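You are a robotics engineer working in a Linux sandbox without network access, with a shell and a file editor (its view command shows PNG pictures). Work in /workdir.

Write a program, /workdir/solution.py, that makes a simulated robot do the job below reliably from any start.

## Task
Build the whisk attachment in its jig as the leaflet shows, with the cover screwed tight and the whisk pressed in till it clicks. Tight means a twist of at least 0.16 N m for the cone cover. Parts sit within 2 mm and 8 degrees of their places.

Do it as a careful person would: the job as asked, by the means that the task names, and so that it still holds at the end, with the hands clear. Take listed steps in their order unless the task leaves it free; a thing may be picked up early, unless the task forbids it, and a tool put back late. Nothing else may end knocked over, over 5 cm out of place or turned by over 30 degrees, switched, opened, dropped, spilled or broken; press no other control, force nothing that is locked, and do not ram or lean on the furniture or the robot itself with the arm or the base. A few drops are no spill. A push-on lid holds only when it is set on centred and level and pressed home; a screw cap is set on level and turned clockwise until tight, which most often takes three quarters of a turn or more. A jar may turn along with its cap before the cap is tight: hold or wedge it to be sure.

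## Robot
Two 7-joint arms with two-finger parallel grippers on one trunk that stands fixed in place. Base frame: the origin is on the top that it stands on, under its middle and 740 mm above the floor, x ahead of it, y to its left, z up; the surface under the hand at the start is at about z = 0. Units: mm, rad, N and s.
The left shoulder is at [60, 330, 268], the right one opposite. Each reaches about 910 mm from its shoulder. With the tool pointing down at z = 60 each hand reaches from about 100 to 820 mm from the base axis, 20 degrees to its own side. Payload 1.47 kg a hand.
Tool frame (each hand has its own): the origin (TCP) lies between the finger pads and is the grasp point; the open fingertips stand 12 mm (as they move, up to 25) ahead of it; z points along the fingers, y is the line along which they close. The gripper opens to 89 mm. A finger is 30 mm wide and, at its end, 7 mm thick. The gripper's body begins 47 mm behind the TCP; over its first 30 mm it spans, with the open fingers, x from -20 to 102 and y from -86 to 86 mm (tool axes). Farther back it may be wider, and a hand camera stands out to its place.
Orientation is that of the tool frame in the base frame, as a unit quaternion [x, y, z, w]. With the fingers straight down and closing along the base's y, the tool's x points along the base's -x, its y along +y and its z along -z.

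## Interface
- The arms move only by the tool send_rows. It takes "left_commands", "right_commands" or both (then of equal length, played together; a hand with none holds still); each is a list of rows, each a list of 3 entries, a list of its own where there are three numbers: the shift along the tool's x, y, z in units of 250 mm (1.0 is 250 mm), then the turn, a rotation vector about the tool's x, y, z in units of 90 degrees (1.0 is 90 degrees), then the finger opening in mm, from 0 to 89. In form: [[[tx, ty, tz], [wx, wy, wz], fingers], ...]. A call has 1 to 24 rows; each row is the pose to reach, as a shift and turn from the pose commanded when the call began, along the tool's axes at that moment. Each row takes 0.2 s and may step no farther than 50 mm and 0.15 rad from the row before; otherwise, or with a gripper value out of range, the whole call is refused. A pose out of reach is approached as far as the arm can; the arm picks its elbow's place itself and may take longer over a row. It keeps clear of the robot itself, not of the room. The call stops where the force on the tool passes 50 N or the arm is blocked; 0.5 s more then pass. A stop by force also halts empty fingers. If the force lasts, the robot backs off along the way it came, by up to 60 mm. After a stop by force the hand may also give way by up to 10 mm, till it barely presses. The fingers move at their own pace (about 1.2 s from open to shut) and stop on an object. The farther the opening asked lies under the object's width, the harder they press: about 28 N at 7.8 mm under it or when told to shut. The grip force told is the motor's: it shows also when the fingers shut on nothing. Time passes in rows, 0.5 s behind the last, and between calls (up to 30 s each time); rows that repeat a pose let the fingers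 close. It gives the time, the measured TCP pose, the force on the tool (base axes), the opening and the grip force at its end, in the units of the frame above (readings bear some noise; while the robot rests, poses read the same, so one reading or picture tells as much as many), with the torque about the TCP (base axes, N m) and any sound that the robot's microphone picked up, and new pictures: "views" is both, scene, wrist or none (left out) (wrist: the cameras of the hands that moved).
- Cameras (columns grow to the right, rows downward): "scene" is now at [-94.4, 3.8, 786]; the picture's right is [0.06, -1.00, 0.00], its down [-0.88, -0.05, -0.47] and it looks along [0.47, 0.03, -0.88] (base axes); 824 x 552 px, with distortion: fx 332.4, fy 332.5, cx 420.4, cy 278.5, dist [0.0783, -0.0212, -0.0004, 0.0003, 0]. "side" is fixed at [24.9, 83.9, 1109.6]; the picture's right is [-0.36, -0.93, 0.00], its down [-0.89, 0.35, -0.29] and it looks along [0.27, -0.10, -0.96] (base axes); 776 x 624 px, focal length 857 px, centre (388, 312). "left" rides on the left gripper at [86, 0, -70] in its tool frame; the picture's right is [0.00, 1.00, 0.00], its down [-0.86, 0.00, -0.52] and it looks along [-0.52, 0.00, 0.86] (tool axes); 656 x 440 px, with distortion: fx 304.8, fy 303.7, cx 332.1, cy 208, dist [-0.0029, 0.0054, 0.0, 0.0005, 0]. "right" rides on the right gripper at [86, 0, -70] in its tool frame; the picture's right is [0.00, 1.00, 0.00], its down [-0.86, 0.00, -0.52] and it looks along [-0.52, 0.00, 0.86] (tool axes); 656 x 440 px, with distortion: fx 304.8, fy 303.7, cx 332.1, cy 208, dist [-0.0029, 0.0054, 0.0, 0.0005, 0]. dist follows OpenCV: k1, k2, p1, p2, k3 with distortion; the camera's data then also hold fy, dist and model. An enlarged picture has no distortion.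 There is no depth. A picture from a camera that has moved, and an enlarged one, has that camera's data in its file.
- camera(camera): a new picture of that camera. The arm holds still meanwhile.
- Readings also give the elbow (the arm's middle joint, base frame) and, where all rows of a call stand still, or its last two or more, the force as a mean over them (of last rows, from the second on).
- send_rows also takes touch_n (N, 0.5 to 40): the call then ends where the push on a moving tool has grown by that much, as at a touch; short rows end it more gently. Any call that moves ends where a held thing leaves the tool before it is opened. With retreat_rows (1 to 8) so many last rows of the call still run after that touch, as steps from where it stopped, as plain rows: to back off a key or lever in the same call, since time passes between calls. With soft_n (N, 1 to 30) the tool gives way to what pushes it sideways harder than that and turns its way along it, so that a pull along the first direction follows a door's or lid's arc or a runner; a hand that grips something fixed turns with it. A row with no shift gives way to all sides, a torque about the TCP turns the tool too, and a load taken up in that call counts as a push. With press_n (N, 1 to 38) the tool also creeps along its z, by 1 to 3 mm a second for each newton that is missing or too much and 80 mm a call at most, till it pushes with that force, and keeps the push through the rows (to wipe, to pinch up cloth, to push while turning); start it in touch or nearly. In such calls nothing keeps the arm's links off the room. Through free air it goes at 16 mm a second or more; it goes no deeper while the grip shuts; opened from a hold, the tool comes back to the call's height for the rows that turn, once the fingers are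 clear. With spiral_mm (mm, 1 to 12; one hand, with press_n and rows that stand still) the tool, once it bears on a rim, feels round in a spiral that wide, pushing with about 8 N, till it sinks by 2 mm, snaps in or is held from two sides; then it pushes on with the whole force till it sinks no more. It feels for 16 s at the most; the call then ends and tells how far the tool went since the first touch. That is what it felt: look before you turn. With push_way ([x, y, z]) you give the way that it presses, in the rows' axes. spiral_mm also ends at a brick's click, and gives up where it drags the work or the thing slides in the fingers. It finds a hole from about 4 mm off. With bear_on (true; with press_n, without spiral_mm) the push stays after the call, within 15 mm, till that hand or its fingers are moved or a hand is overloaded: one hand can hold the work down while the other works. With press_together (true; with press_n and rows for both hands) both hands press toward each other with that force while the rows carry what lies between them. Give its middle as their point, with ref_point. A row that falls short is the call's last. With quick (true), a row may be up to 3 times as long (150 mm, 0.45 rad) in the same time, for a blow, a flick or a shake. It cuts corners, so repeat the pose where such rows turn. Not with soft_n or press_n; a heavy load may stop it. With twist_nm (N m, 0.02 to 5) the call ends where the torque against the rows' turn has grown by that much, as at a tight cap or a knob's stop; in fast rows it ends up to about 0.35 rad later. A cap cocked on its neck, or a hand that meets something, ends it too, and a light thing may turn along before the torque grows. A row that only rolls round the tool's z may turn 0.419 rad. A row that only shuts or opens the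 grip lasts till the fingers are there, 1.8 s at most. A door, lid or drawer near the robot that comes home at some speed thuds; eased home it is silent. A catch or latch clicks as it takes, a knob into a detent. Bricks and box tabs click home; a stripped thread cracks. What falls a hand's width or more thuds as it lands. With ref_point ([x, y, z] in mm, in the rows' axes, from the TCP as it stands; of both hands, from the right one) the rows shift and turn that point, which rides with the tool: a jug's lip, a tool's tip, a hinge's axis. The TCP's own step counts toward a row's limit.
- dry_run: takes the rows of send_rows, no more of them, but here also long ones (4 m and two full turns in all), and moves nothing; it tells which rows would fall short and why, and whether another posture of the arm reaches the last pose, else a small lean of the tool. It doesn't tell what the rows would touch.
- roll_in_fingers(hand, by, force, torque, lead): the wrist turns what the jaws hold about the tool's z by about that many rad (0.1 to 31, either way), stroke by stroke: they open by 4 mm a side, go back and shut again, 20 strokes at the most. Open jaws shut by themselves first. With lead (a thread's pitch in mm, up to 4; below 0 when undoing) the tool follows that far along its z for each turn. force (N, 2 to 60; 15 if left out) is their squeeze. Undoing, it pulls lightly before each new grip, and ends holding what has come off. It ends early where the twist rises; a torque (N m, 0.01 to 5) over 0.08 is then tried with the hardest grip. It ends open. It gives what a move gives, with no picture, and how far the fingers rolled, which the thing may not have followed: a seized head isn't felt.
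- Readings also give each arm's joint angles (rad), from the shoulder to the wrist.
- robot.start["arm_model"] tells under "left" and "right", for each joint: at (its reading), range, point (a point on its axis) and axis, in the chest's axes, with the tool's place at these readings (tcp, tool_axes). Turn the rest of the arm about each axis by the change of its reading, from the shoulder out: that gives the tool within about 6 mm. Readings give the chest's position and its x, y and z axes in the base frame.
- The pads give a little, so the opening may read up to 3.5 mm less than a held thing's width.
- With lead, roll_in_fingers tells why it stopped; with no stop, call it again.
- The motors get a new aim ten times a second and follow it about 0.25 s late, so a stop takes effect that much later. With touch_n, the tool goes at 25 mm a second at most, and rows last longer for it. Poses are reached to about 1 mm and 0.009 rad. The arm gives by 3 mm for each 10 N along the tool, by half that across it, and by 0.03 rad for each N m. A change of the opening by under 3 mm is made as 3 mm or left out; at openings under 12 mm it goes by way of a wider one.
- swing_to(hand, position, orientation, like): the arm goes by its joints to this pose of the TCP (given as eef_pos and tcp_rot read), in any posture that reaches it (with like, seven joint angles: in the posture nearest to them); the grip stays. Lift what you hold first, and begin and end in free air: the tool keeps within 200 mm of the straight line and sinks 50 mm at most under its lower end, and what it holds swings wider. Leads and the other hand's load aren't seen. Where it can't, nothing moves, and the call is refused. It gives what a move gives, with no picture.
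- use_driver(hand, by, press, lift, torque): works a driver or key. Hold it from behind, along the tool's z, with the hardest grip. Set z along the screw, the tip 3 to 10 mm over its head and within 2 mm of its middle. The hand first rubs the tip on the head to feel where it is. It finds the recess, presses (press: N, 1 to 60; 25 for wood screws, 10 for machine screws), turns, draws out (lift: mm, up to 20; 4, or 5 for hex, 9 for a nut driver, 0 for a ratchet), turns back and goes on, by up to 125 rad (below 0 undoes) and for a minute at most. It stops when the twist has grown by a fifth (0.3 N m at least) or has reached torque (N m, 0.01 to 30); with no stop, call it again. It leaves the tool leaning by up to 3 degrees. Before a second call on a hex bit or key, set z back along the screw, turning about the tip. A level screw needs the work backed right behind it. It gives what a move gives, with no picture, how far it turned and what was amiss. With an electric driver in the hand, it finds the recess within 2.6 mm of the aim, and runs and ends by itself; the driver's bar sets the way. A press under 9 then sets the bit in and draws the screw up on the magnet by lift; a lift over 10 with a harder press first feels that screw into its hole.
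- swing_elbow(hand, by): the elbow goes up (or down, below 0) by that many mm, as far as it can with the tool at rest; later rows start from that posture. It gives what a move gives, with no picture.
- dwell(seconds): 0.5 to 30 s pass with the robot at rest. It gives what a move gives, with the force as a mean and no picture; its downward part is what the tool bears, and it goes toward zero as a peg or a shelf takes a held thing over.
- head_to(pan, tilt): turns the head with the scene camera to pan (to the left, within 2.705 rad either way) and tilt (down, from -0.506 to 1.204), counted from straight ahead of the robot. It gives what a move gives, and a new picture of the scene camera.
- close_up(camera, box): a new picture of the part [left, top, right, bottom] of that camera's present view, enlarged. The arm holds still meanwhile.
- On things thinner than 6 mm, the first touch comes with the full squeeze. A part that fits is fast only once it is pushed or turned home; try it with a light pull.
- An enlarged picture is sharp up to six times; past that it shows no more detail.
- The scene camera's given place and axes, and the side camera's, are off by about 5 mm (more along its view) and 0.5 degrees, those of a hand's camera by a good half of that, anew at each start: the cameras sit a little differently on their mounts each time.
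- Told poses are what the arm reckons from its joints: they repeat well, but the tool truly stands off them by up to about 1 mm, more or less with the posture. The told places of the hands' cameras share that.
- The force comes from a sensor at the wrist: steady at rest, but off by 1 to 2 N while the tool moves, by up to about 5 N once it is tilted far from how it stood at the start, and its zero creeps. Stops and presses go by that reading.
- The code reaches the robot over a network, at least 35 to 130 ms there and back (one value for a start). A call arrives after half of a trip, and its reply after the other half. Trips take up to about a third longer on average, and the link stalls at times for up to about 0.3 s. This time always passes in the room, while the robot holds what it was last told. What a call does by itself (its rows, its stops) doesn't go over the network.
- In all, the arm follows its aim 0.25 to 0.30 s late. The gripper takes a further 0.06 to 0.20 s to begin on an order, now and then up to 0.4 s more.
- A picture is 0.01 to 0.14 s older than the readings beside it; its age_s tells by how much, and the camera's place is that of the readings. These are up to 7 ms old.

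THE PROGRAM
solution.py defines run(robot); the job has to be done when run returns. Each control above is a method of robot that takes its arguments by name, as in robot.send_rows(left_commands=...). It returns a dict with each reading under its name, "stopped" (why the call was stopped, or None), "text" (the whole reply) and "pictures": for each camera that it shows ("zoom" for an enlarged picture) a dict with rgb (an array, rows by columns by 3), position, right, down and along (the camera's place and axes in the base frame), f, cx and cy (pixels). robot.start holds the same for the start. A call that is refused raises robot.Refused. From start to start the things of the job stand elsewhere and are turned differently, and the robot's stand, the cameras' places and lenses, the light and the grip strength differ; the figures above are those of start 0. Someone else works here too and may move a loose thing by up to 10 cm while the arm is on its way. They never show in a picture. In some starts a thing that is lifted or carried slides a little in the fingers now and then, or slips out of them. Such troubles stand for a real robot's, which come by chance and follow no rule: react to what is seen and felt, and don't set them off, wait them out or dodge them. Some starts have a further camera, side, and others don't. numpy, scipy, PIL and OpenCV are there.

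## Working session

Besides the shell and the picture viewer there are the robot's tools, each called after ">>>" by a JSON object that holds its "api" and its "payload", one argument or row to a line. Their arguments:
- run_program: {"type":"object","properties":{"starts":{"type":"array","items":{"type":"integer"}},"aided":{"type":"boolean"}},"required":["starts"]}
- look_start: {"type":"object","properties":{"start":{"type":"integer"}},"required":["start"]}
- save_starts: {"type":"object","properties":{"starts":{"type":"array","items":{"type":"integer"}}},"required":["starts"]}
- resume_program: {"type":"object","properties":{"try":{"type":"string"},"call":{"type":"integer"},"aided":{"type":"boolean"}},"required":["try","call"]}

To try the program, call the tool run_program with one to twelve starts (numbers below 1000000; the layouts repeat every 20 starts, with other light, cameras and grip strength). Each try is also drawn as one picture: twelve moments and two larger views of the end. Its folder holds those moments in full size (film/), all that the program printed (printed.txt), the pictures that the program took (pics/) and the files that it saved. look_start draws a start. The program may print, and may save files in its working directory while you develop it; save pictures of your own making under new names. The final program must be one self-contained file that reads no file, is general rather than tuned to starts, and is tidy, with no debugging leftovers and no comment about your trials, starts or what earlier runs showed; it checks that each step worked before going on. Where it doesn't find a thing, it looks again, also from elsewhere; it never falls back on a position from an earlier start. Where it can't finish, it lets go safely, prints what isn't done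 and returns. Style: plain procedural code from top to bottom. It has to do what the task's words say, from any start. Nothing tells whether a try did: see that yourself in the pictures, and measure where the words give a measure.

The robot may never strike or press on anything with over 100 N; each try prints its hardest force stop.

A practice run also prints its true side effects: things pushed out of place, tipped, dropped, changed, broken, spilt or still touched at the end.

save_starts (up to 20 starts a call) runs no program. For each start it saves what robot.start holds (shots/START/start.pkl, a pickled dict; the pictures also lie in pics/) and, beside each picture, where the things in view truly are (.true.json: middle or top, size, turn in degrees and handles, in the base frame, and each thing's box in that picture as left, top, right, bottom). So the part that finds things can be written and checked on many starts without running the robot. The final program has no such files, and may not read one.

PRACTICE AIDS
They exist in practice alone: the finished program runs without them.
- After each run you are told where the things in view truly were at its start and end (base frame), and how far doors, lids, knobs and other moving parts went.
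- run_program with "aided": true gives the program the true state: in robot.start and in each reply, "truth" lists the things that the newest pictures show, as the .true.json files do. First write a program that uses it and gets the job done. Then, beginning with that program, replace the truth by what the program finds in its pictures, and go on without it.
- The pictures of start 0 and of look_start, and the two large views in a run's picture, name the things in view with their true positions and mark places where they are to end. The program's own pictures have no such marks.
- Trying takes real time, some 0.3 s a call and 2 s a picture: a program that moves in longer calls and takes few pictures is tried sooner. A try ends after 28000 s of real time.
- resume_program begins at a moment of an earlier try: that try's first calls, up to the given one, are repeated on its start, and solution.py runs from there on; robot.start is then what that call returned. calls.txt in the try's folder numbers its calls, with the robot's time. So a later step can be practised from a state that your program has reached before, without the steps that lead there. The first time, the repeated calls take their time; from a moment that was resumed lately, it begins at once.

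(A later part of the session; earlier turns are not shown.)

```bash
cd /workdir && cat dev/src/60_steps.py
```

```text
# ---------------------------------------------------------------- taking things and putting them down

STEEPEST_LEAN = 1.2


def held_pose(hand):
    """Where the held part is now."""
    (position, axes), (offset, rotation) = measured_frame(hand), state[hand]["held"]["pose"]
    return position + axes @ offset, axes @ rotation


def note_held(hand, name, pose):
    position, axes = measured_frame(hand)
    state[hand]["held"] = dict(name=name, pose=((pose[0] - position) @ axes, axes.T @ pose[1]))


def carrying(hand, position, yaw, lean):
    """The hand's pose that brings the middle of the held part's underside to position."""
    pose = np.array([0, 0, 0, yaw, lean])
    return np.r_[position - tool_axes(pose) @ state[hand]["held"]["pose"][0], yaw, lean]


def upright_lean(hand):
    """The lean at which the held part stands upright."""
    axis = state[hand]["held"]["pose"][1][:, 2]
    return np.arctan2(axis[0], -axis[2])


def easy_yaw(hand, point):
    return azimuth(hand, point) + SIDE[hand] * np.radians(75)


def sideways_yaws(hand, point):
    """Yaws at which the wrist stays high while the fingers lean far over."""
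    return azimuth(hand, point) + SIDE[hand] * np.radians([115, 95, 75, 135])


def whisk_yaws(hand):
    """The yaws at which this hand has room to hold the whisk upright over the jig."""
    spot = state["jig"][0]
    poses = [np.r_[spot + spin(yaw) @ [20, 0, 100], yaw, 1.45] for yaw in sideways_yaws(hand, spot)]
    return [pose[3] for pose in poses
            if arm_room(hand, pose) > 20 and clearance(hand_points(pose, 40), state["furniture"]) > 20]


def grip_of(thing):
    """The height on the thing's axis at which it is taken, and its width there."""
    part = PARTS[thing["name"]]
    if upright(thing["pose"]):
        return part["hold"], part["width"]
    return part["waist"], max(part["width"], 2 * next(r for r, top in part["bulk"] if top > part["waist"]))


def grasp_pose(thing, yaw, lean, blocks):
    """Where the hand takes the thing, and how far it had to keep over that for the bench and what lies flat on it.
    A fallen thing is taken at the fingers' far edge, so that it can be set on its foot."""
    (height, width), pose = grip_of(thing), np.array([0, 0, 0, yaw, lean])
    point, tip = along(thing["pose"], height), tip_reach(width)
    if upright(thing["pose"]):
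        pad = [np.clip(-30 * lean, -13, 10), 0, tip]
    else:
        pad = [min(height, 11) - 15, 0, tip - min(7, 2 + width / 5) - 2 * (thing["name"] == "whisk")]
    pose[:3] = point - tool_axes(pose) @ pad
    flat = blocks[blocks[:, 3] < point[2] - 3]
    lift = max(0, lift_needed(np.vstack([hand_points(pose, width + more) for more in (0, 14)]), flat, 2) + 1.4)
    return raised(pose, lift), lift


def grasp_choices(thing):
    """(cost, clearance, hand, pose, opening) for the ways to take the thing, the best first."""
    name, (height, width), choices = thing["name"], grip_of(thing), []
    spot, blocks, axis = along(thing["pose"], height), obstacles(but=thing), thing["pose"][1][:, 2]
    blocks = blocks[gaps(spot[None], blocks)[0] < 260]
    leans = {0: 0, -0.2: 60, -0.4: 65, 0.4: 70, 0.7: 80}
    if not upright(thing["pose"]) and name != "whisk":
        leans = {-0.45: 0, -0.3: 20, -0.15: 40, 0: 60, 0.4: 150}
    for hand in SIDE:
        toll = np.linalg.norm(spot[:2] - SHOULDER[hand]) / 10 + 150 * (name == "whisk" and not whisk_yaws(hand))
        for yaw in wrist_yaws(hand, spot, bearing_of(-axis), TURN / 2 if lying(thing["pose"]) else TURN / 20):
            backwards = lying(thing["pose"]) and spin(yaw)[:, 0] @ axis > 0
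            for lean, price in leans.items():
                pose, lift = grasp_pose(thing, yaw, lean, blocks)
                room = arm_room(hand, pose)
                for opening, squeeze in ((width + 14, 0), (width + 7, 10)) if room > 0 else ():
                    gap = min(clearance(hand_points(pose, wide), blocks) for wide in (opening, width))
                    cost = (toll + price + squeeze + 4 * max(0, 10 - gap) + 500 * (gap < 1.5) + max(0, 40 - room)
                            + 200 * backwards + 4 * abs(yaw - easy_yaw(hand, state["jig"][0])))
                    if lift < (2.5 if upright(thing["pose"]) else min(6, width / 5) + 2 * (name == "whisk")):
                        choices.append((cost, gap, hand, pose, opening))
    return sorted(choices, key=first)


def choose_grasp(robot, thing):
    refused = []
    for _, _, hand, pose, opening in grasp_choices(thing):
        if len(refused) < 40 and not any(other == hand and np.abs(tried - pose)[3:].max() < 0.1
                                         for other, tried in refused):
            park(robot, OTHER[hand])
            if in_reach(robot, hand, pose, opening):
                return hand, pose, opening
            refused.append((hand, pose))
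    raise Trouble(f"no hand reaches the {thing['name']}")


def part_view(robot, hand, name, pose, margin):
    """A picture from the hand of the place where a part should be, with the fitted parts that may hide it."""
    part = PARTS[name]
    span = min(part["height"], 90)
    view = hand_view(robot, hand, along(pose, span / 2), part["radius"] + 0.3 * span + margin)
    view["solids"] = [(thing["name"], thing["pose"]) for thing in state["fitted"] if thing["pose"] is not pose
                      and np.linalg.norm(thing["pose"][0][:2] - pose[0][:2]) < 80]
    return view


def inspect(robot, hand, thing):
    """Measures the loose thing from close by, standing or not."""
    name, spot = thing["name"], middle_of(thing["name"], thing["pose"])
    view = part_view(robot, hand, name, thing["pose"], 14)
    if name == "whisk":
        merit, pose = search_whisk(view, spot, bearing_of(thing["pose"][1][:, 2]), obstacles(but=thing))
        pose, _ = fit(view, name, pose, rise=1, lean=0.01)
    else:
        view["bench"] = np.log(np.median(view["rgb"][:len(view["rgb"]) * 2 // 3:4, ::4], (0, 1)) + 6)
        tries = [search(view, name, spot, 13, QUARTER)]
        if tries[0][0] < 0.8 or not upright(thing["pose"]):
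            tries += [search(view, name, spot, 15, slant) for slant in PARTS[name]["slants"]]
        merit, pose = max(tries, key=first)
    if merit < 0.45:
        state["looked in vain"].append((name, spot))
        raise Trouble(f"the {name} isn't where it was seen")
    thing["pose"] = pose


def grip(robot, hand, name, found, height, width):
    """Shuts the fingers on the part, which they draw into their middle."""
    send(robot, hand, still(PARTS[name].get("grip", SHUT)))
    if not width - 4 < reading(hand, "width") < width + 8:
        let_go(robot, hand)
        raise Trouble(f"the fingers didn't shut on the {name}")
    position, axes = measured_frame(hand)
    note_held(hand, name, (found[0] + axes[:, 1] * ((position - along(found, height)) @ axes[:, 1]), found[1]))


def let_go(robot, hand):
    """Opens the fingers a little and lifts them off."""
    state[hand]["held"] = None
    send(robot, hand, still(min(reading(hand, "width") + 4.5, OPEN)))
    move(robot, hand, [raised(here(hand), 8)], step=8)
    send(robot, hand, still(min(reading(hand, "width") + 5, OPEN), 1))


def take(robot, thing):
    """Takes the loose thing, after a look from close by.  Gives the hand that holds it."""
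    name = thing["name"]
    for _ in range(3):
        hand, pose, opening = choose_grasp(robot, thing)
        top, before = discs(name, thing["pose"])[:, 3].max(), thing["pose"][1][:, 2]
        hover = raised(pose, top + 24 - hand_points(pose, opening)[:, 2].min())
        travel(robot, hand, lifted_clear(hand, hover, opening, 10), opening)
        inspect(robot, hand, thing)
        axis, blocks = thing["pose"][1][:, 2], obstacles(but=thing)
        yaw = pose[3] + lying(thing["pose"]) * wrap(bearing_of(-axis) - pose[3], TURN / 2)
        pose, lift = grasp_pose(thing, yaw, pose[4], blocks)
        if axis @ before > 0.93 and lift < 6 and clearance(hand_points(pose, opening), blocks) > 0:
            break
    else:
        raise Trouble(f"the fingers have no room at the {name}")
    near = raised(pose, min(top, pose[2] + 10) + 5 - hand_points(pose, opening)[:, 2].min())
    near = lifted_clear(hand, near, opening, 3)
    stopped = (move(robot, hand, [np.r_[pose[:2], here(hand)[2] - 8, pose[3:]], near], step=20)
               or move(robot, hand, [pose], step=5, touch_n=4))
    if stopped and here(hand)[2] > pose[2] + 2:
        raise Trouble(f"the fingers met something on the way to the {name}")
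    grip(robot, hand, name, thing["pose"], *grip_of(thing))
    state["loose"] = [other for other in state["loose"] if other is not thing]
    return hand


def check_held(robot, hand):
    """Measures how the part sits in the fingers, where it may have slid or tipped."""
    name, guess = state[hand]["held"]["name"], held_pose(hand)
    part, across = PARTS[name], measured_frame(hand)[1][:, 1]
    view = dict(part_view(robot, hand, name, guess, 7), solids=[])
    squeeze = ("grip" in part) * (1 - (reading(hand, "width") + 0.35) / part["width"])
    squash = np.eye(3) - squeeze * np.outer(across, across)
    rise, tries = 0.6 if name in ("seal", "whisk") else 2, []
    for tip in (0, -0.2, 0.2, -0.45, 0.45):
        position, rotation = nudged(guess, np.r_[0, 0, 0, tip * across], min(part["height"] / 2, 26))
        pose, share = locate(view, name, (position, squash @ rotation), 8 if tries else 4,
                             any_turn=part["folds"] > 3 or bool(tries), rise=rise, lean=0.03)
        tries.append((share, pose))
        if share > (0.55 if name == "whisk" else 0.68):
            break
    share, (position, rotation) = max(tries, key=first)
    if share < 0.45:
        raise Trouble(f"the {name} isn't to be seen in the fingers")
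    u, _, v = np.linalg.svd(np.linalg.inv(squash) @ rotation)
    note_held(hand, name, (position, u @ v))
    if name == "whisk":
        offset, rotation = state[hand]["held"]["pose"]
        level = Rotation.align_vectors([rotation[:, 2] * [1, 0, 1]], [rotation[:, 2]])[0].as_matrix()
        state[hand]["held"]["pose"] = (offset * [1, 0, 1], level @ rotation)


def free_place(robot, hand):
    """The hand's pose for setting the held part down near by, clear of all else and as upright as can be.
    The whisk stays lying; what was taken from its far end is turned round."""
    held, blocks, jig = state[hand]["held"], obstacles(), state["jig"][0]
    width, lean = reading(hand, "width"), upright_lean(hand)
    backwards = -2.2 < lean < -0.8
    if held["name"] == "whisk":
        lean -= np.sign(lean) * (QUARTER - 0.125)
    else:
        lean = 0 if backwards else min(lean + TURN * (lean < -0.8), STEEPEST_LEAN)
    wanted = SHOULDER[OTHER[hand]] if held["name"] == "whisk" and not whisk_yaws(hand) else here(hand)[:2]
    spots = [np.array([x, y, 0.0]) for x in range(160, 580, 25) for y in range(-475, 500, 25)]
    spots.sort(key=lambda spot: np.linalg.norm(spot[:2] - wanted) + 0.5 * np.linalg.norm(spot - jig))
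    for margin, room in ((40, 75), (22, 40)):
        for spot in spots:
            for yaw in sideways_yaws(hand, spot)[1:3] + SIDE[hand] * np.pi * backwards:
                pose = carrying(hand, spot, yaw, lean)
                rotation = tool_axes(pose) @ held["pose"][1]
                own = discs(held["name"], (spot, rotation))
                columns, rows = np.clip(map_cells(own), 0, [1399, 839]).T
                if (state["plain"][rows, columns] - own[:, 2]).min() < 8 or apart(own, blocks) < margin:
                    continue
                pose = raised(pose, -hand_points(pose, width, held)[:, 2].min())
                if (min(arm_room(hand, pose), arm_room(hand, np.r_[spot[:2], 40, yaw, 0])) > room
                        and trunk_room(hand_points(pose, width, held)) > margin
                        and clearance(hand_points(pose, width + 10), blocks) > margin / 2
                        and in_reach(robot, hand, pose, state[hand]["opening"])):
                    return pose
    raise Trouble(f"there is no room to put the {held['name']} down")


def put_down(robot, hand):
    """Sets the held part down on a free piece of the bench."""
    name = state[hand]["held"]["name"]
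    move(robot, hand, [lifted_clear(hand, here(hand), reading(hand, "width"), 6)], step=6)
    goal = free_place(robot, hand)
    travel(robot, hand, raised(goal, 14))
    move(robot, hand, [raised(goal, -4)], step=2.5, touch_n=3)
    pose = held_pose(hand)
    spot, turn = middle_of(name, pose), bearing_of(pose[1][:, 2])
    let_go(robot, hand)
    if name == "whisk":
        pose = lying_whisk(spot, turn, 0, obstacles())
    else:
        pose = resting(name, spot, turn, QUARTER if pose[1][2, 2] > 0.6 else 0)
    state["loose"].append(dict(name=name, pose=pose))


# ---------------------------------------------------------------- fitting the parts

THREAD_LEAD = 3.0
TIGHT = 0.23


def last_fitted(name):
    return [thing for thing in state["fitted"] if thing["name"] == name][-1]


def mates(name):
    """The fitted parts that a part's place is told from."""
    names = {"cup": [], "bush": ["cup"], "sun pinion": ["bush"], "carrier": ["bush"],
             "planet": ["sun pinion", "carrier"], "ring gear": ["planet"], "spindle": ["planet"]}.get(name, ["spindle"])
    return [thing for thing in state["fitted"] if thing["name"] in names]


def measure_mates(robot, hand):
    """Measures anew, in one picture, what the held part is to go on."""
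    held = state[hand]["held"]
    things, jig = mates(held["name"]), state[hand]["jig"]
    if not things:
        view = dict(hand_view(robot, hand, jig[0], 70), solids=[(held["name"], held_pose(hand))])
        pose, share = locate(view, "jig", jig, 2, any_turn=False)
        state[hand]["jig"] = pose if share > 0.5 else jig
        return
    top = along(things[0]["pose"], PARTS[things[0]["name"]]["height"] * 0.7)
    view = hand_view(robot, hand, np.r_[jig[0][:2], top[2]], 34)
    for thing in things:
        view["solids"] = [(other["name"], other["pose"]) for other in state["fitted"] if other is not thing]
        view["solids"].append((held["name"], held_pose(hand)))
        guess = (np.r_[thing["pose"][0][:2], PARTS[thing["name"]]["seat"]], spin(heading(thing["pose"][1])))
        pose, share = locate(view, thing["name"], guess, 3, rise=1.5)
        if share > 0.35:
            thing["pose"] = pose


def mean_angle(angles, folds):
    return np.angle(np.exp(1j * folds * np.array(angles)).sum()) / folds


def place_of(hand, name):
    """Where the part goes: the middle of its underside, and the heading it needs (None, if any will do)."""
    jig, seat = state[hand]["jig"], PARTS[name]["seat"]
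    if name == "cup":
        return np.r_[jig[0][:2], seat], heading(jig[1]) + QUARTER
    poses = [thing["pose"] for thing in mates(name)]
    if name == "planet":
        sun, carrier = poses
        taken = [thing["pose"][0][:2] for thing in state["fitted"] if thing["name"] == "planet"]
        pins = [(carrier[0] + carrier[1] @ spot)[:2] for spot in PIN_SPOTS]
        pin = min((pin for pin in pins if all(np.linalg.norm(pin - spot) > 8 for spot in taken)),
                  key=lambda pin: abs(wrap(bearing_of(pin - carrier[0][:2]) - heading(jig[1]) - 1)))
        return np.r_[pin, seat], 2 * bearing_of(pin - sun[0][:2]) - heading(sun[1]) + TURN / 24
    middle = np.mean([along(pose, PARTS[thing["name"]]["height"]) for pose, thing in zip(poses, mates(name))], 0)
    angles = [bearing_of(pose[0] - middle) for pose in poses]
    turn = None
    if name == "ring gear":
        turn = mean_angle([angle + (heading(pose[1]) - angle) / 3 for angle, pose in zip(angles, poses)], 36)
    if name == "spindle":
        turn = mean_angle(angles, 3)
    return np.r_[middle[:2], seat], turn


def fitting_yaw(hand, name, spot, turn, near):
    """The hand's yaw for fitting the held part, as near as can be to the given one."""
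    if turn is None:
        return near
    now = heading(tool_axes([0, 0, 0, 0, upright_lean(hand)]) @ state[hand]["held"]["pose"][1])
    yaws = wrist_yaws(hand, spot, turn - now, TURN / PARTS[name]["folds"])
    if name == "planet":
        askew = np.abs(wrap(yaws - bearing_of(spot - last_fitted("carrier")["pose"][0]), TURN / 2))
        yaws = yaws[np.abs(askew - np.radians(50)) <= np.radians(15.1)]
    return yaws[np.abs(yaws - near).argmin()]


def line_up(robot, hand, turned):
    """Brings the held part beside its place, measures both, and takes it over the place.  The hand stands so much
    turned from its easiest yaw.  Gives its pose with the part seated."""
    name, width = state[hand]["held"]["name"], reading(hand, "width")
    spot, turn = place_of(hand, name)
    yaw = fitting_yaw(hand, name, spot, turn, easy_yaw(hand, spot) + SIDE[hand] * turned)
    back = spin(yaw) @ [max(35, PARTS[name]["radius"] + 16), 0, 0]
    look = carrying(hand, np.r_[spot[:2], stack_top() + 12] + back, yaw, 0)
    travel(robot, hand, lifted_clear(hand, look, width, 6))
    check_held(robot, hand)
    if abs(upright_lean(hand)) > 0.2:
        raise Trouble(f"the {name} has tipped in the fingers")
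    measure_mates(robot, hand)
    spot, turn = place_of(hand, name)
    lean = upright_lean(hand) if abs(upright_lean(hand)) > 0.06 else 0
    seated = carrying(hand, spot, fitting_yaw(hand, name, spot, turn, yaw), lean)
    over = raised(seated, stack_top() + 4 - spot[2])
    stopped = move(robot, hand, [np.r_[over[:2], here(hand)[2], over[3:]], over], step=20, rest=2)
    if stopped:
        raise Trouble(stopped)
    return seated


def lower(robot, hand, seated):
    """Lowers the held part into its place, feeling for the way in where it catches.  Says whether it went in."""
    part = PARTS[state[hand]["held"]["name"]]
    goal = raised(seated, part.get("release", part["seat"] - 1.5) - part["seat"])
    depth = seated[2] + part.get("release", part.get("thread", part["seat"])) - part["seat"] + 1.8
    move(robot, hand, [goal], step=3, touch_n=7)
    if here(hand)[2] > depth:
        send(robot, hand, still(state[hand]["opening"], 4), press_n=8, spiral_mm=2)
    if here(hand)[2] > depth:
        move(robot, hand, [np.r_[here(hand)[:2], goal[2:]]], step=3, touch_n=7)
    return here(hand)[2] <= depth


def look_at_fitted(robot, hand, name, pose):
    """Looks with the empty hand, from a second side if need be, for the part at this pose on the jig.
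    Gives where it is (None, if it isn't there) and whether that is its place."""
    top, seen = max(stack_top(), pose[0][2] + PARTS[name]["height"]), None
    nearest = here(hand)[3] if np.linalg.norm(here(hand)[:2] - pose[0][:2]) < 60 else easy_yaw(hand, pose[0])
    for yaw in (nearest, nearest + np.sign(easy_yaw(hand, pose[0]) + SIDE[hand] - nearest)):
        look = np.r_[pose[0][:2], top + 40, yaw, 0] + np.r_[spin(yaw) @ [38, 0, 0], 0, 0]
        if np.linalg.norm(here(hand)[:2] - pose[0][:2]) < 60:
            move(robot, hand, [raised(here(hand), look[2] - here(hand)[2]), look], step=25, rest=2)
        else:
            travel(robot, hand, look, OPEN)
        view = part_view(robot, hand, name, pose, 6)
        for rise in (0, 5):
            found, share = locate(view, name, (pose[0] + rise * UP, pose[1]), 3, rise=3, lean=0.03)
            if share > 0.5 and abs(found[0][2] - pose[0][2] - 0.6) < 2 and tilt(found[1]) < 0.11:
                return found, True
            if share > 0.6:
                seen = found
    return seen, False


def fit_part(robot, hand):
    """Fits the held part and checks that it sits; where it doesn't, it is taken up and tried from another side."""
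    name = state[hand]["held"]["name"]
    part = PARTS[name]
    for turned in (0, 0.7, -0.6, 1.4):
        seated = line_up(robot, hand, turned)
        if lower(robot, hand, seated):
            released, (position, rotation) = here(hand), held_pose(hand)
            height = position[2] if name == "cover" else part["seat"]
            let_go(robot, hand)
            found, sits = look_at_fitted(robot, hand, name, (np.r_[position[:2], height], spin(heading(rotation))))
            if sits:
                state["fitted"].append(dict(name=name, pose=found))
                return
            if found is None:
                raise Trouble(f"the {name} isn't in its place")
            again = np.r_[found[0] + released[:3] - position, released[3:]]
            move(robot, hand, [np.r_[again[:2], here(hand)[2], again[3:]]], part["width"] + 7, step=20, rest=2)
            move(robot, hand, [again], step=4, touch_n=3)
            grip(robot, hand, name, found, part["hold"], part["width"])
        move(robot, hand, [lifted_clear(hand, here(hand), reading(hand, "width"), 6)], step=5)
    raise Trouble(f"the {name} doesn't go in")


def sits_already(robot, name):
    """Whether a part that isn't on the bench has got into its place."""
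    hand = min(SIDE, key=lambda hand: np.linalg.norm(state["jig"][0][:2] - SHOULDER[hand]))
    spot, turn = place_of(hand, name)
    park(robot, OTHER[hand])
    found, sits = look_at_fitted(robot, hand, name, (np.r_[spot[:2], PARTS[name].get("thread", spot[2])], spin(turn or 0)))
    if sits:
        state["fitted"].append(dict(name=name, pose=found))
    return sits


def twist_on(robot, hand, zero):
    """Turns the held cover on in small steps while the twist is rising.  Says whether it got tight."""
    for _ in range(5):
        roll(robot, hand, 0.08, 0.04, SHUT, press_n=5)
        if reading(hand, "wrist_torque")[2] - zero >= TIGHT:
            return True
    return False


def screw_cover(robot):
    """Turns the cover clockwise, stroke by stroke, until it is tight, and looks whether it is down."""
    hand = min(SIDE, key=lambda hand: np.linalg.norm(here(hand)[:2] - state["jig"][0][:2]))
    cover, part = last_fitted("cover"), PARTS["cover"]
    spot, opening, tight = cover["pose"][0], part["width"] + 9, False
    start = azimuth(hand, spot) + np.radians(168 * SIDE[hand] + 145)
    park(robot, OTHER[hand])
    for stroke in range(8):
        height = max(part["seat"], part["thread"] - THREAD_LEAD * state["turned"] / TURN)
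        pose = np.r_[spot[:2], height + part["hold"] + tip_reach(part["width"]), start, 0]
        if stroke:
            move(robot, hand, [np.r_[pose[:3], here(hand)[3], 0]], opening)
            roll(robot, hand, here(hand)[3] - start, 0.41, opening)
        else:
            travel(robot, hand, raised(pose, 50), opening)
        if move(robot, hand, [pose], step=5, touch_n=4, rest=1) and here(hand)[2] > pose[2] + 2:
            raise Trouble("the fingers met something on the way to the cover")
        zero = reading(hand, "wrist_torque")[2]
        send(robot, hand, still(SHUT))
        angle, rate = (5.0, 0.4) if state["turned"] < 6 else (3.5, 0.15)
        stopped = roll(robot, hand, angle, rate, SHUT, press_n=5, twist_nm=0.15)
        tight = (stopped or reading(hand, "wrist_torque")[2] - zero > 0.1) and twist_on(robot, hand, zero)
        state["turned"] += start - here(hand)[3]
        send(robot, hand, still(opening))
        if tight:
            break
    found, sits = look_at_fitted(robot, hand, "cover", (np.r_[spot[:2], part["seat"]], np.eye(3)))
    if not (tight and sits):
        raise Trouble("the cover isn't screwed down tight")
    cover["pose"], state["tight"] = found, True


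def press(robot, hand, force):
    """Pushes straight down with that force.  Says whether a click was heard."""
    way = (-UP @ measured_frame(hand)[1]).tolist()
    send(robot, hand, still(state[hand]["opening"], 6), press_n=force, push_way=way)
    return any(sound in str(state["readings"].get("heard")) for sound in ("snap", "click"))


def insert_whisk(robot, hand):
    """Stands the held whisk in the spindle and presses on it until it clicks, or slides in the fingers."""
    spot = place_of(hand, "whisk")[0]
    for yaw in whisk_yaws(hand):
        beside = np.r_[spot[:2], stack_top() + 10] + spin(yaw) @ [45, 55 * SIDE[hand], 0]
        look = carrying(hand, beside, yaw, upright_lean(hand))
        if in_reach(robot, hand, look, SHUT):
            break
    else:
        raise Trouble("the hand can't hold the whisk over the spindle")
    for _ in range(3):
        travel(robot, hand, look)
        check_held(robot, hand)
        if not 1.1 < upright_lean(hand) < 1.7:
            raise Trouble("the whisk has tipped in the fingers")
        measure_mates(robot, hand)
        seated = carrying(hand, place_of(hand, "whisk")[0], yaw, upright_lean(hand))
        move(robot, hand, [raised(seated, 22), raised(seated, 15)], step=20, rest=2)
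        move(robot, hand, [raised(seated, -4)], step=2, touch_n=3)
        if here(hand)[2] > seated[2] + 5:
            way = (-UP @ measured_frame(hand)[1]).tolist()
            send(robot, hand, still(SHUT, 4), press_n=8, spiral_mm=3, push_way=way)
            move(robot, hand, [np.r_[here(hand)[:2], seated[2] - 4, seated[3:]]], step=2, touch_n=3)
        if here(hand)[2] < seated[2] + 5:
            break
        move(robot, hand, [raised(here(hand), 12)], step=4)
    else:
        raise Trouble("the whisk doesn't go in")
    touching, (position, rotation) = here(hand), held_pose(hand)
    for force in (14, 20, 23, 26, 30):
        state["clicked"] = press(robot, hand, force)
        if state["clicked"] or here(hand)[2] < touching[2] - 4:
            break
    pose = (np.r_[position[:2], PARTS["whisk"]["seat"]], spin(heading(rotation)))
    state["fitted"].append(dict(name="whisk", pose=pose))
    state[hand]["held"] = None
    move(robot, hand, [np.r_[touching[:2], here(hand)[2] + 1, touching[3:]]], 40, rest=3)
    move(robot, hand, [here(hand) - np.r_[75 * tool_axes(here(hand))[:, 2], 0, 0]], step=15, rest=2)
    found, share = locate(part_view(robot, hand, "whisk", pose, 4), "whisk", pose, 3, rise=3, lean=0.03)
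    if share < 0.5 or abs(found[0][2] - pose[0][2]) > 4 or tilt(found[1]) > 0.12:
        state["fitted"].pop()
        state["clicked"] = False
        raise Trouble("the whisk doesn't stand in the spindle")
    last_fitted("whisk")["pose"] = found


def press_whisk_from_above(robot):
    """Takes the top of the whisk's balloon between the fingertips and presses on it until it clicks."""
    hand = min(SIDE, key=lambda hand: np.linalg.norm(here(hand)[:2] - state["jig"][0][:2]))
    spot = place_of(hand, "whisk")[0]
    top = np.r_[spot + UP * (PARTS["whisk"]["height"] + tip_reach(16)), easy_yaw(hand, spot), 0]
    park(robot, OTHER[hand])
    travel(robot, hand, raised(top, 15), 16)
    move(robot, hand, [raised(top, -12)], step=2, touch_n=3)
    state["clicked"] = any(press(robot, hand, force) for force in (14, 22, 28, 34))
    move(robot, hand, [raised(top, 25)], step=5)
    if not state["clicked"]:
        raise Trouble("the whisk didn't click")
```

```bash
cd /workdir && cat dev/src/70_job.py; cat dev/mock.py dev/sv.py dev/lg.sh dev/mont.py; cat /tmp/t4.py
```

```text
# ---------------------------------------------------------------- the job

MOST_TROUBLES = 14


def begin(robot):
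    state.clear()
    state.update({"readings": robot.start, "jig": None, "pan": 0.0, "furniture": np.zeros((0, 4)), "loose": [],
                  "fitted": [], "looked in vain": [], "surveyed": False, "whisk moved": False, "turned": 0.0,
                  "tight": False, "clicked": False})
    for hand in SIDE:
        picture = robot.start["pictures"][hand]
        state[hand] = dict(yaw=0.0, opening=OPEN, mount=np.zeros(6), jig=None, held=None,
                           size=np.array(picture["rgb"].shape[1::-1], float),
                           lens=dict(focal=np.full(2, picture["f"]), centre=np.array([picture["cx"], picture["cy"]])))


def in_the_way(thing):
    """A loose thing that has to be put aside before this one is taken, if there is one."""
    others = [(other, discs(other["name"], other["pose"])) for other in state["loose"] if other is not thing]
    own = discs(thing["name"], thing["pose"])
    for other, blocks in others:
        if apart(blocks, np.array([[*state["jig"][0][:2], 58, 0]])) < 0:
            return other
        if other["name"] == "whisk" and apart(blocks, own) < 15:
            return other
    choices = grasp_choices(thing)
    if others and (not choices or choices[0][1] < 1.5):
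        gap, nearest = min(((apart(blocks, own), other) for other, blocks in others), key=first)
        return nearest if gap < 40 else None
    return None


def next_part(robot):
    """Fits the next part, or does the one thing that must come before that."""
    name = ORDER[len(state["fitted"])]
    things = [thing for thing in state["loose"] if thing["name"] == name]
    whisks = [thing for thing in state["loose"] if thing["name"] == "whisk"]
    if missing_parts() and whisks and not state["whisk moved"]:
        put_down(robot, take(robot, whisks[0]))
        state.update({"whisk moved": True, "surveyed": False})
    elif not things:
        if name == "whisk" or not sits_already(robot, name):
            raise Trouble(f"the {name} is nowhere to be seen")
    else:
        thing = min(things, key=lambda thing: np.linalg.norm(thing["pose"][0] - state["jig"][0]))
        blocker = in_the_way(thing)
        hand = take(robot, blocker or thing)
        if not blocker and name == "whisk" and 1.3 < upright_lean(hand) < 1.65 and whisk_yaws(hand):
            insert_whisk(robot, hand)
        elif not blocker and name != "whisk" and abs(upright_lean(hand)) < 0.12:
            fit_part(robot, hand)
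        else:
            put_down(robot, hand)


def next_step(robot):
    for hand in SIDE:
        if state[hand]["held"]:
            put_down(robot, hand)
    if not state["surveyed"]:
        survey(robot)
    if len(state["fitted"]) > ORDER.index("cover") and not state["tight"]:
        screw_cover(robot)
    elif len(state["fitted"]) == len(ORDER):
        press_whisk_from_above(robot)
    else:
        next_part(robot)


def finish(robot):
    """Lets go of what a hand still holds, takes both hands clear and says what isn't done."""
    for hand in SIDE:
        try:
            if state[hand]["held"]:
                put_down(robot, hand)
        except (Trouble, robot.Refused):
            move(robot, hand, [raised(here(hand), -here(hand)[2])], step=8, touch_n=3)
            let_go(robot, hand)
        try:
            park(robot, hand)
        except (Trouble, robot.Refused) as trouble:
            print(f"The {hand} hand isn't parked: {trouble}")
    undone = ([f"fit the {name}" for name in ORDER[len(state["fitted"]):]]
              + ["screw the cover tight"] * (not state["tight"]) + ["click the whisk in"] * (not state["clicked"]))
    print("Not done: " + ", ".join(undone) if undone else "Done: the cover is tight and the whisk has clicked in.")


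def work(robot):
    troubles = 0
    for _ in range(60):
        if state["clicked"] or troubles == MOST_TROUBLES:
            break
        try:
            next_step(robot)
        except (Trouble, robot.Refused) as trouble:
            print(f"Looking again: {trouble}")
            troubles += 1
            state["surveyed"] = False
    finish(robot)


def run(robot):
    begin(robot)
    work(robot)
# kinematic mock: perfect moves, blank pictures, fits return their guess. usage: mock.py START
import sys,os,pickle,numpy as np,json
from scipy.spatial.transform import Rotation as Ro
sys.path.insert(0,'/workdir/dev'); from truth import truth
S=int(sys.argv[1]); os.makedirs('/workdir/tmp/mock',exist_ok=True); os.chdir('/workdir/tmp/mock')
g={'__name__':'sol'}; exec(compile(open('/workdir/solution.py').read(),'/workdir/solution.py','exec'),g)
class R:
    class Refused(Exception): pass
    def __init__(s):
        s.start=pickle.load(open(f'/workdir/shots/{S}/start.pkl','rb')); s.start['truth']=truth(S); s.r=dict(s.start); s.r['text']=''
    def rep(s,dt=0.1): s.r['time_s']=round(s.r['time_s']+dt,1); return dict(s.r)
    def send_rows(s,**k):
        h='left' if 'left_commands' in k else 'right'; rows=k[h+'_commands']; assert 1<=len(rows)<=24
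        p,q=np.zeros(3),Ro.identity()
        for t,w,f in rows:
            t=np.array(t)*250; w=Ro.from_rotvec(np.array(w)*np.pi/2); d=(q.inv()*w).as_rotvec()
            assert np.linalg.norm(t-p)<=50,('step',t-p); assert np.linalg.norm(d)<=0.15 or (np.linalg.norm(d[:2])<1e-6 and abs(d[2])<=.419),('turn',d); assert 0<=f<=89; p,q=t,w
        A=Ro.from_quat(s.r[h+'_tcp_rot']); s.r[h+'_eef_pos']=np.round(s.r[h+'_eef_pos']+A.apply(p),1).tolist(); s.r[h+'_tcp_rot']=(A*q).as_quat().tolist()
        if f>0: s.r[h+'_width']=round(f,1)
        elif g['state'][h]['opening']>0: s.r[h+'_width']=round(g['PARTS'][g['_last'][0]]['width'],1)
        return s.rep(len(rows)*.2+.5)
    def swing_to(s,hand,position,orientation,like): s.r[hand+'_joint angles']=like; s.r[hand+'_eef_pos']=position; s.r[hand+'_tcp_rot']=orientation; return s.rep(2)
    def dry_run(s,**k): return dict(text='ok')
    def close_up(s,camera,box): return dict(s.rep(),pictures=dict(zoom=dict(s.start['pictures'][camera],rgb=np.zeros((44,66,3),np.uint8))))
    def __getattr__(s,k): return lambda **kw: s.rep()
g['_last']=['cover']
def same(view,name,pose,*a,**k):
    g['_last'][0]=name
    if name!='jig': g['seen_edges'](view,name,pose)
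    return pose,1.0
g['locate']=g['fit']=same
def cal(robot,hand,jig): g['state'][hand]['jig']=jig
g['calibrate']=cal
if os.path.exists('/workdir/dev/mock_extra.py'): exec(open('/workdir/dev/mock_extra.py').read())
g['run'](R())
import pickle,glob,re,sys,time,os
sys.path.insert(0,'/workdir/dev'); from truth import truth
exec(''.join(open(f).read() for f in sorted(glob.glob('/workdir/dev/src/*.py'))))
NAMES = {'gearbox cup': 'cup', 'wide bush': 'bush', 'sun pinion': 'sun pinion', 'planet carrier': 'carrier', 'planet gear': 'planet', 'ring gear': 'ring gear', 'output spindle': 'spindle', 'spacer': 'spacer', 'spindle bearing': 'bearing', 'cone cover': 'cover', 'splash seal': 'seal', 'balloon whisk': 'whisk'}
def loadv(f):
    v=pickle.load(open(f,'rb')); v.pop('fields',None); v['image']=cv2.GaussianBlur(16*np.sqrt(v['rgb'].astype(np.float32)+4),(0,0),1.0); return v
def scenes(pat='026*'):
    for f in sorted(glob.glob(f'/workdir/runs/{pat}/scene.pkl')):
        yield int(re.search(r'start(\d+)',f).group(1)),loadv(f)
#!/bin/bash
# lg.sh RUN [from-call] [to-call] : compact log; ALL=1 shows plain moves too
f=$(ls -d /workdir/runs/$1*)/log.txt
awk -v a=${2:-0} -v b=${3:-9999} '{n=substr($1,2)+0; if(n>=a&&n<=b) print}' $f | if [ -n "$ALL" ]; then cat; else grep -v "fit .* jig" | grep -v -E "^\[[0-9]+\] send .* w [0-9.]+ *$" | grep -v -E "touch=4 *$"; fi | cut -c1-${W:-230}
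import sys,glob,cv2,numpy as np,os
run=glob.glob(f'/workdir/runs/{sys.argv[1]}*')[0]; ks=[]
for a in sys.argv[2:]:
    ks+=list(range(int(a.split('-')[0]),int(a.split('-')[1])+1)) if '-' in a else [a if a[0]=='p' else int(a)]
if os.path.exists('/workdir/tmp/m.jpg'): os.remove('/workdir/tmp/m.jpg')
W=400 if len(ks)>6 else 520; n=4 if len(ks)>6 else 3
ims=[cv2.imread(f'{run}/fit{k:03d}.jpg' if isinstance(k,int) else glob.glob(f'{run}/pics/{int(k[1:]):03d}_*.png')[0]) for k in ks]
ims=[cv2.resize(i[:,(i.shape[1]-int(i.shape[0]*1.1))//2:][:,:int(i.shape[0]*1.1)],(W,int(W/1.1)),interpolation=cv2.INTER_AREA) for i in ims if i is not None]
n=min(n,len(ims))
while len(ims)%n: ims.append(ims[0]*0)
cv2.imwrite('/workdir/tmp/m.jpg',np.vstack([np.hstack(ims[k:k+n]) for k in range(0,len(ims),n)]),[1,90])
import sys; sys.path.insert(0,'/workdir/dev'); from sv import *
import collections
sel=[int(a) for a in sys.argv[1:]]
for S,v in list(scenes('026*'))+list(scenes('029*')):
    if sel and S not in sel: continue
    t0=time.time(); m=bench_map(v); T=[t for t in truth(S%20) if t['name'] in NAMES]
    state.update(fitted=[],loose=[]); state['jig']=find_jig(v,m); state['furniture'],free=find_furniture(v,m)
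    things=parts_in(v,m,free,ORDER,[])
    def err(n,p): return min(np.linalg.norm(along(p,PARTS[n]['height']/2)[:2]-t['centre'][:2]) for t in T+[dict(name=k,centre=np.array([999.,999])) for k in NAMES] if NAMES[t['name']]==n)
    bad=[(t['name'],round(float(t['merit']),2),along(t['pose'],0).round().tolist(),round(np.degrees(tilt(t['pose'][1])))) for t in things if err(t['name'],t['pose'])>24 or (t['name']!='whisk' and not upright(t['pose']))]
    miss=collections.Counter(ORDER)-collections.Counter(t['name'] for t in things)
    low=sorted((round(float(t['merit']),2),t['name']) for t in things if t['name']!='whisk')[:2]
    false=sorted(((round(float(a),2),n,round(np.degrees(tilt(p[1])))) for a,p,n in v['tries'] if err(n,p)>30 and not overlaps(n,p,things)),reverse=True)[:2]
    w=[t for t in things if t['name']=='whisk']
    print(S,round(time.time()-t0),'s bad',bad,'miss',dict(miss),'low',low,'false',false,'whisk',[(round(float(t['merit']),2),round(err('whisk',t['pose'])),round(np.degrees(tilt(t['pose'][1])))) for t in w],v['w'] if len(v['w'])>1 else '',flush=True)
```

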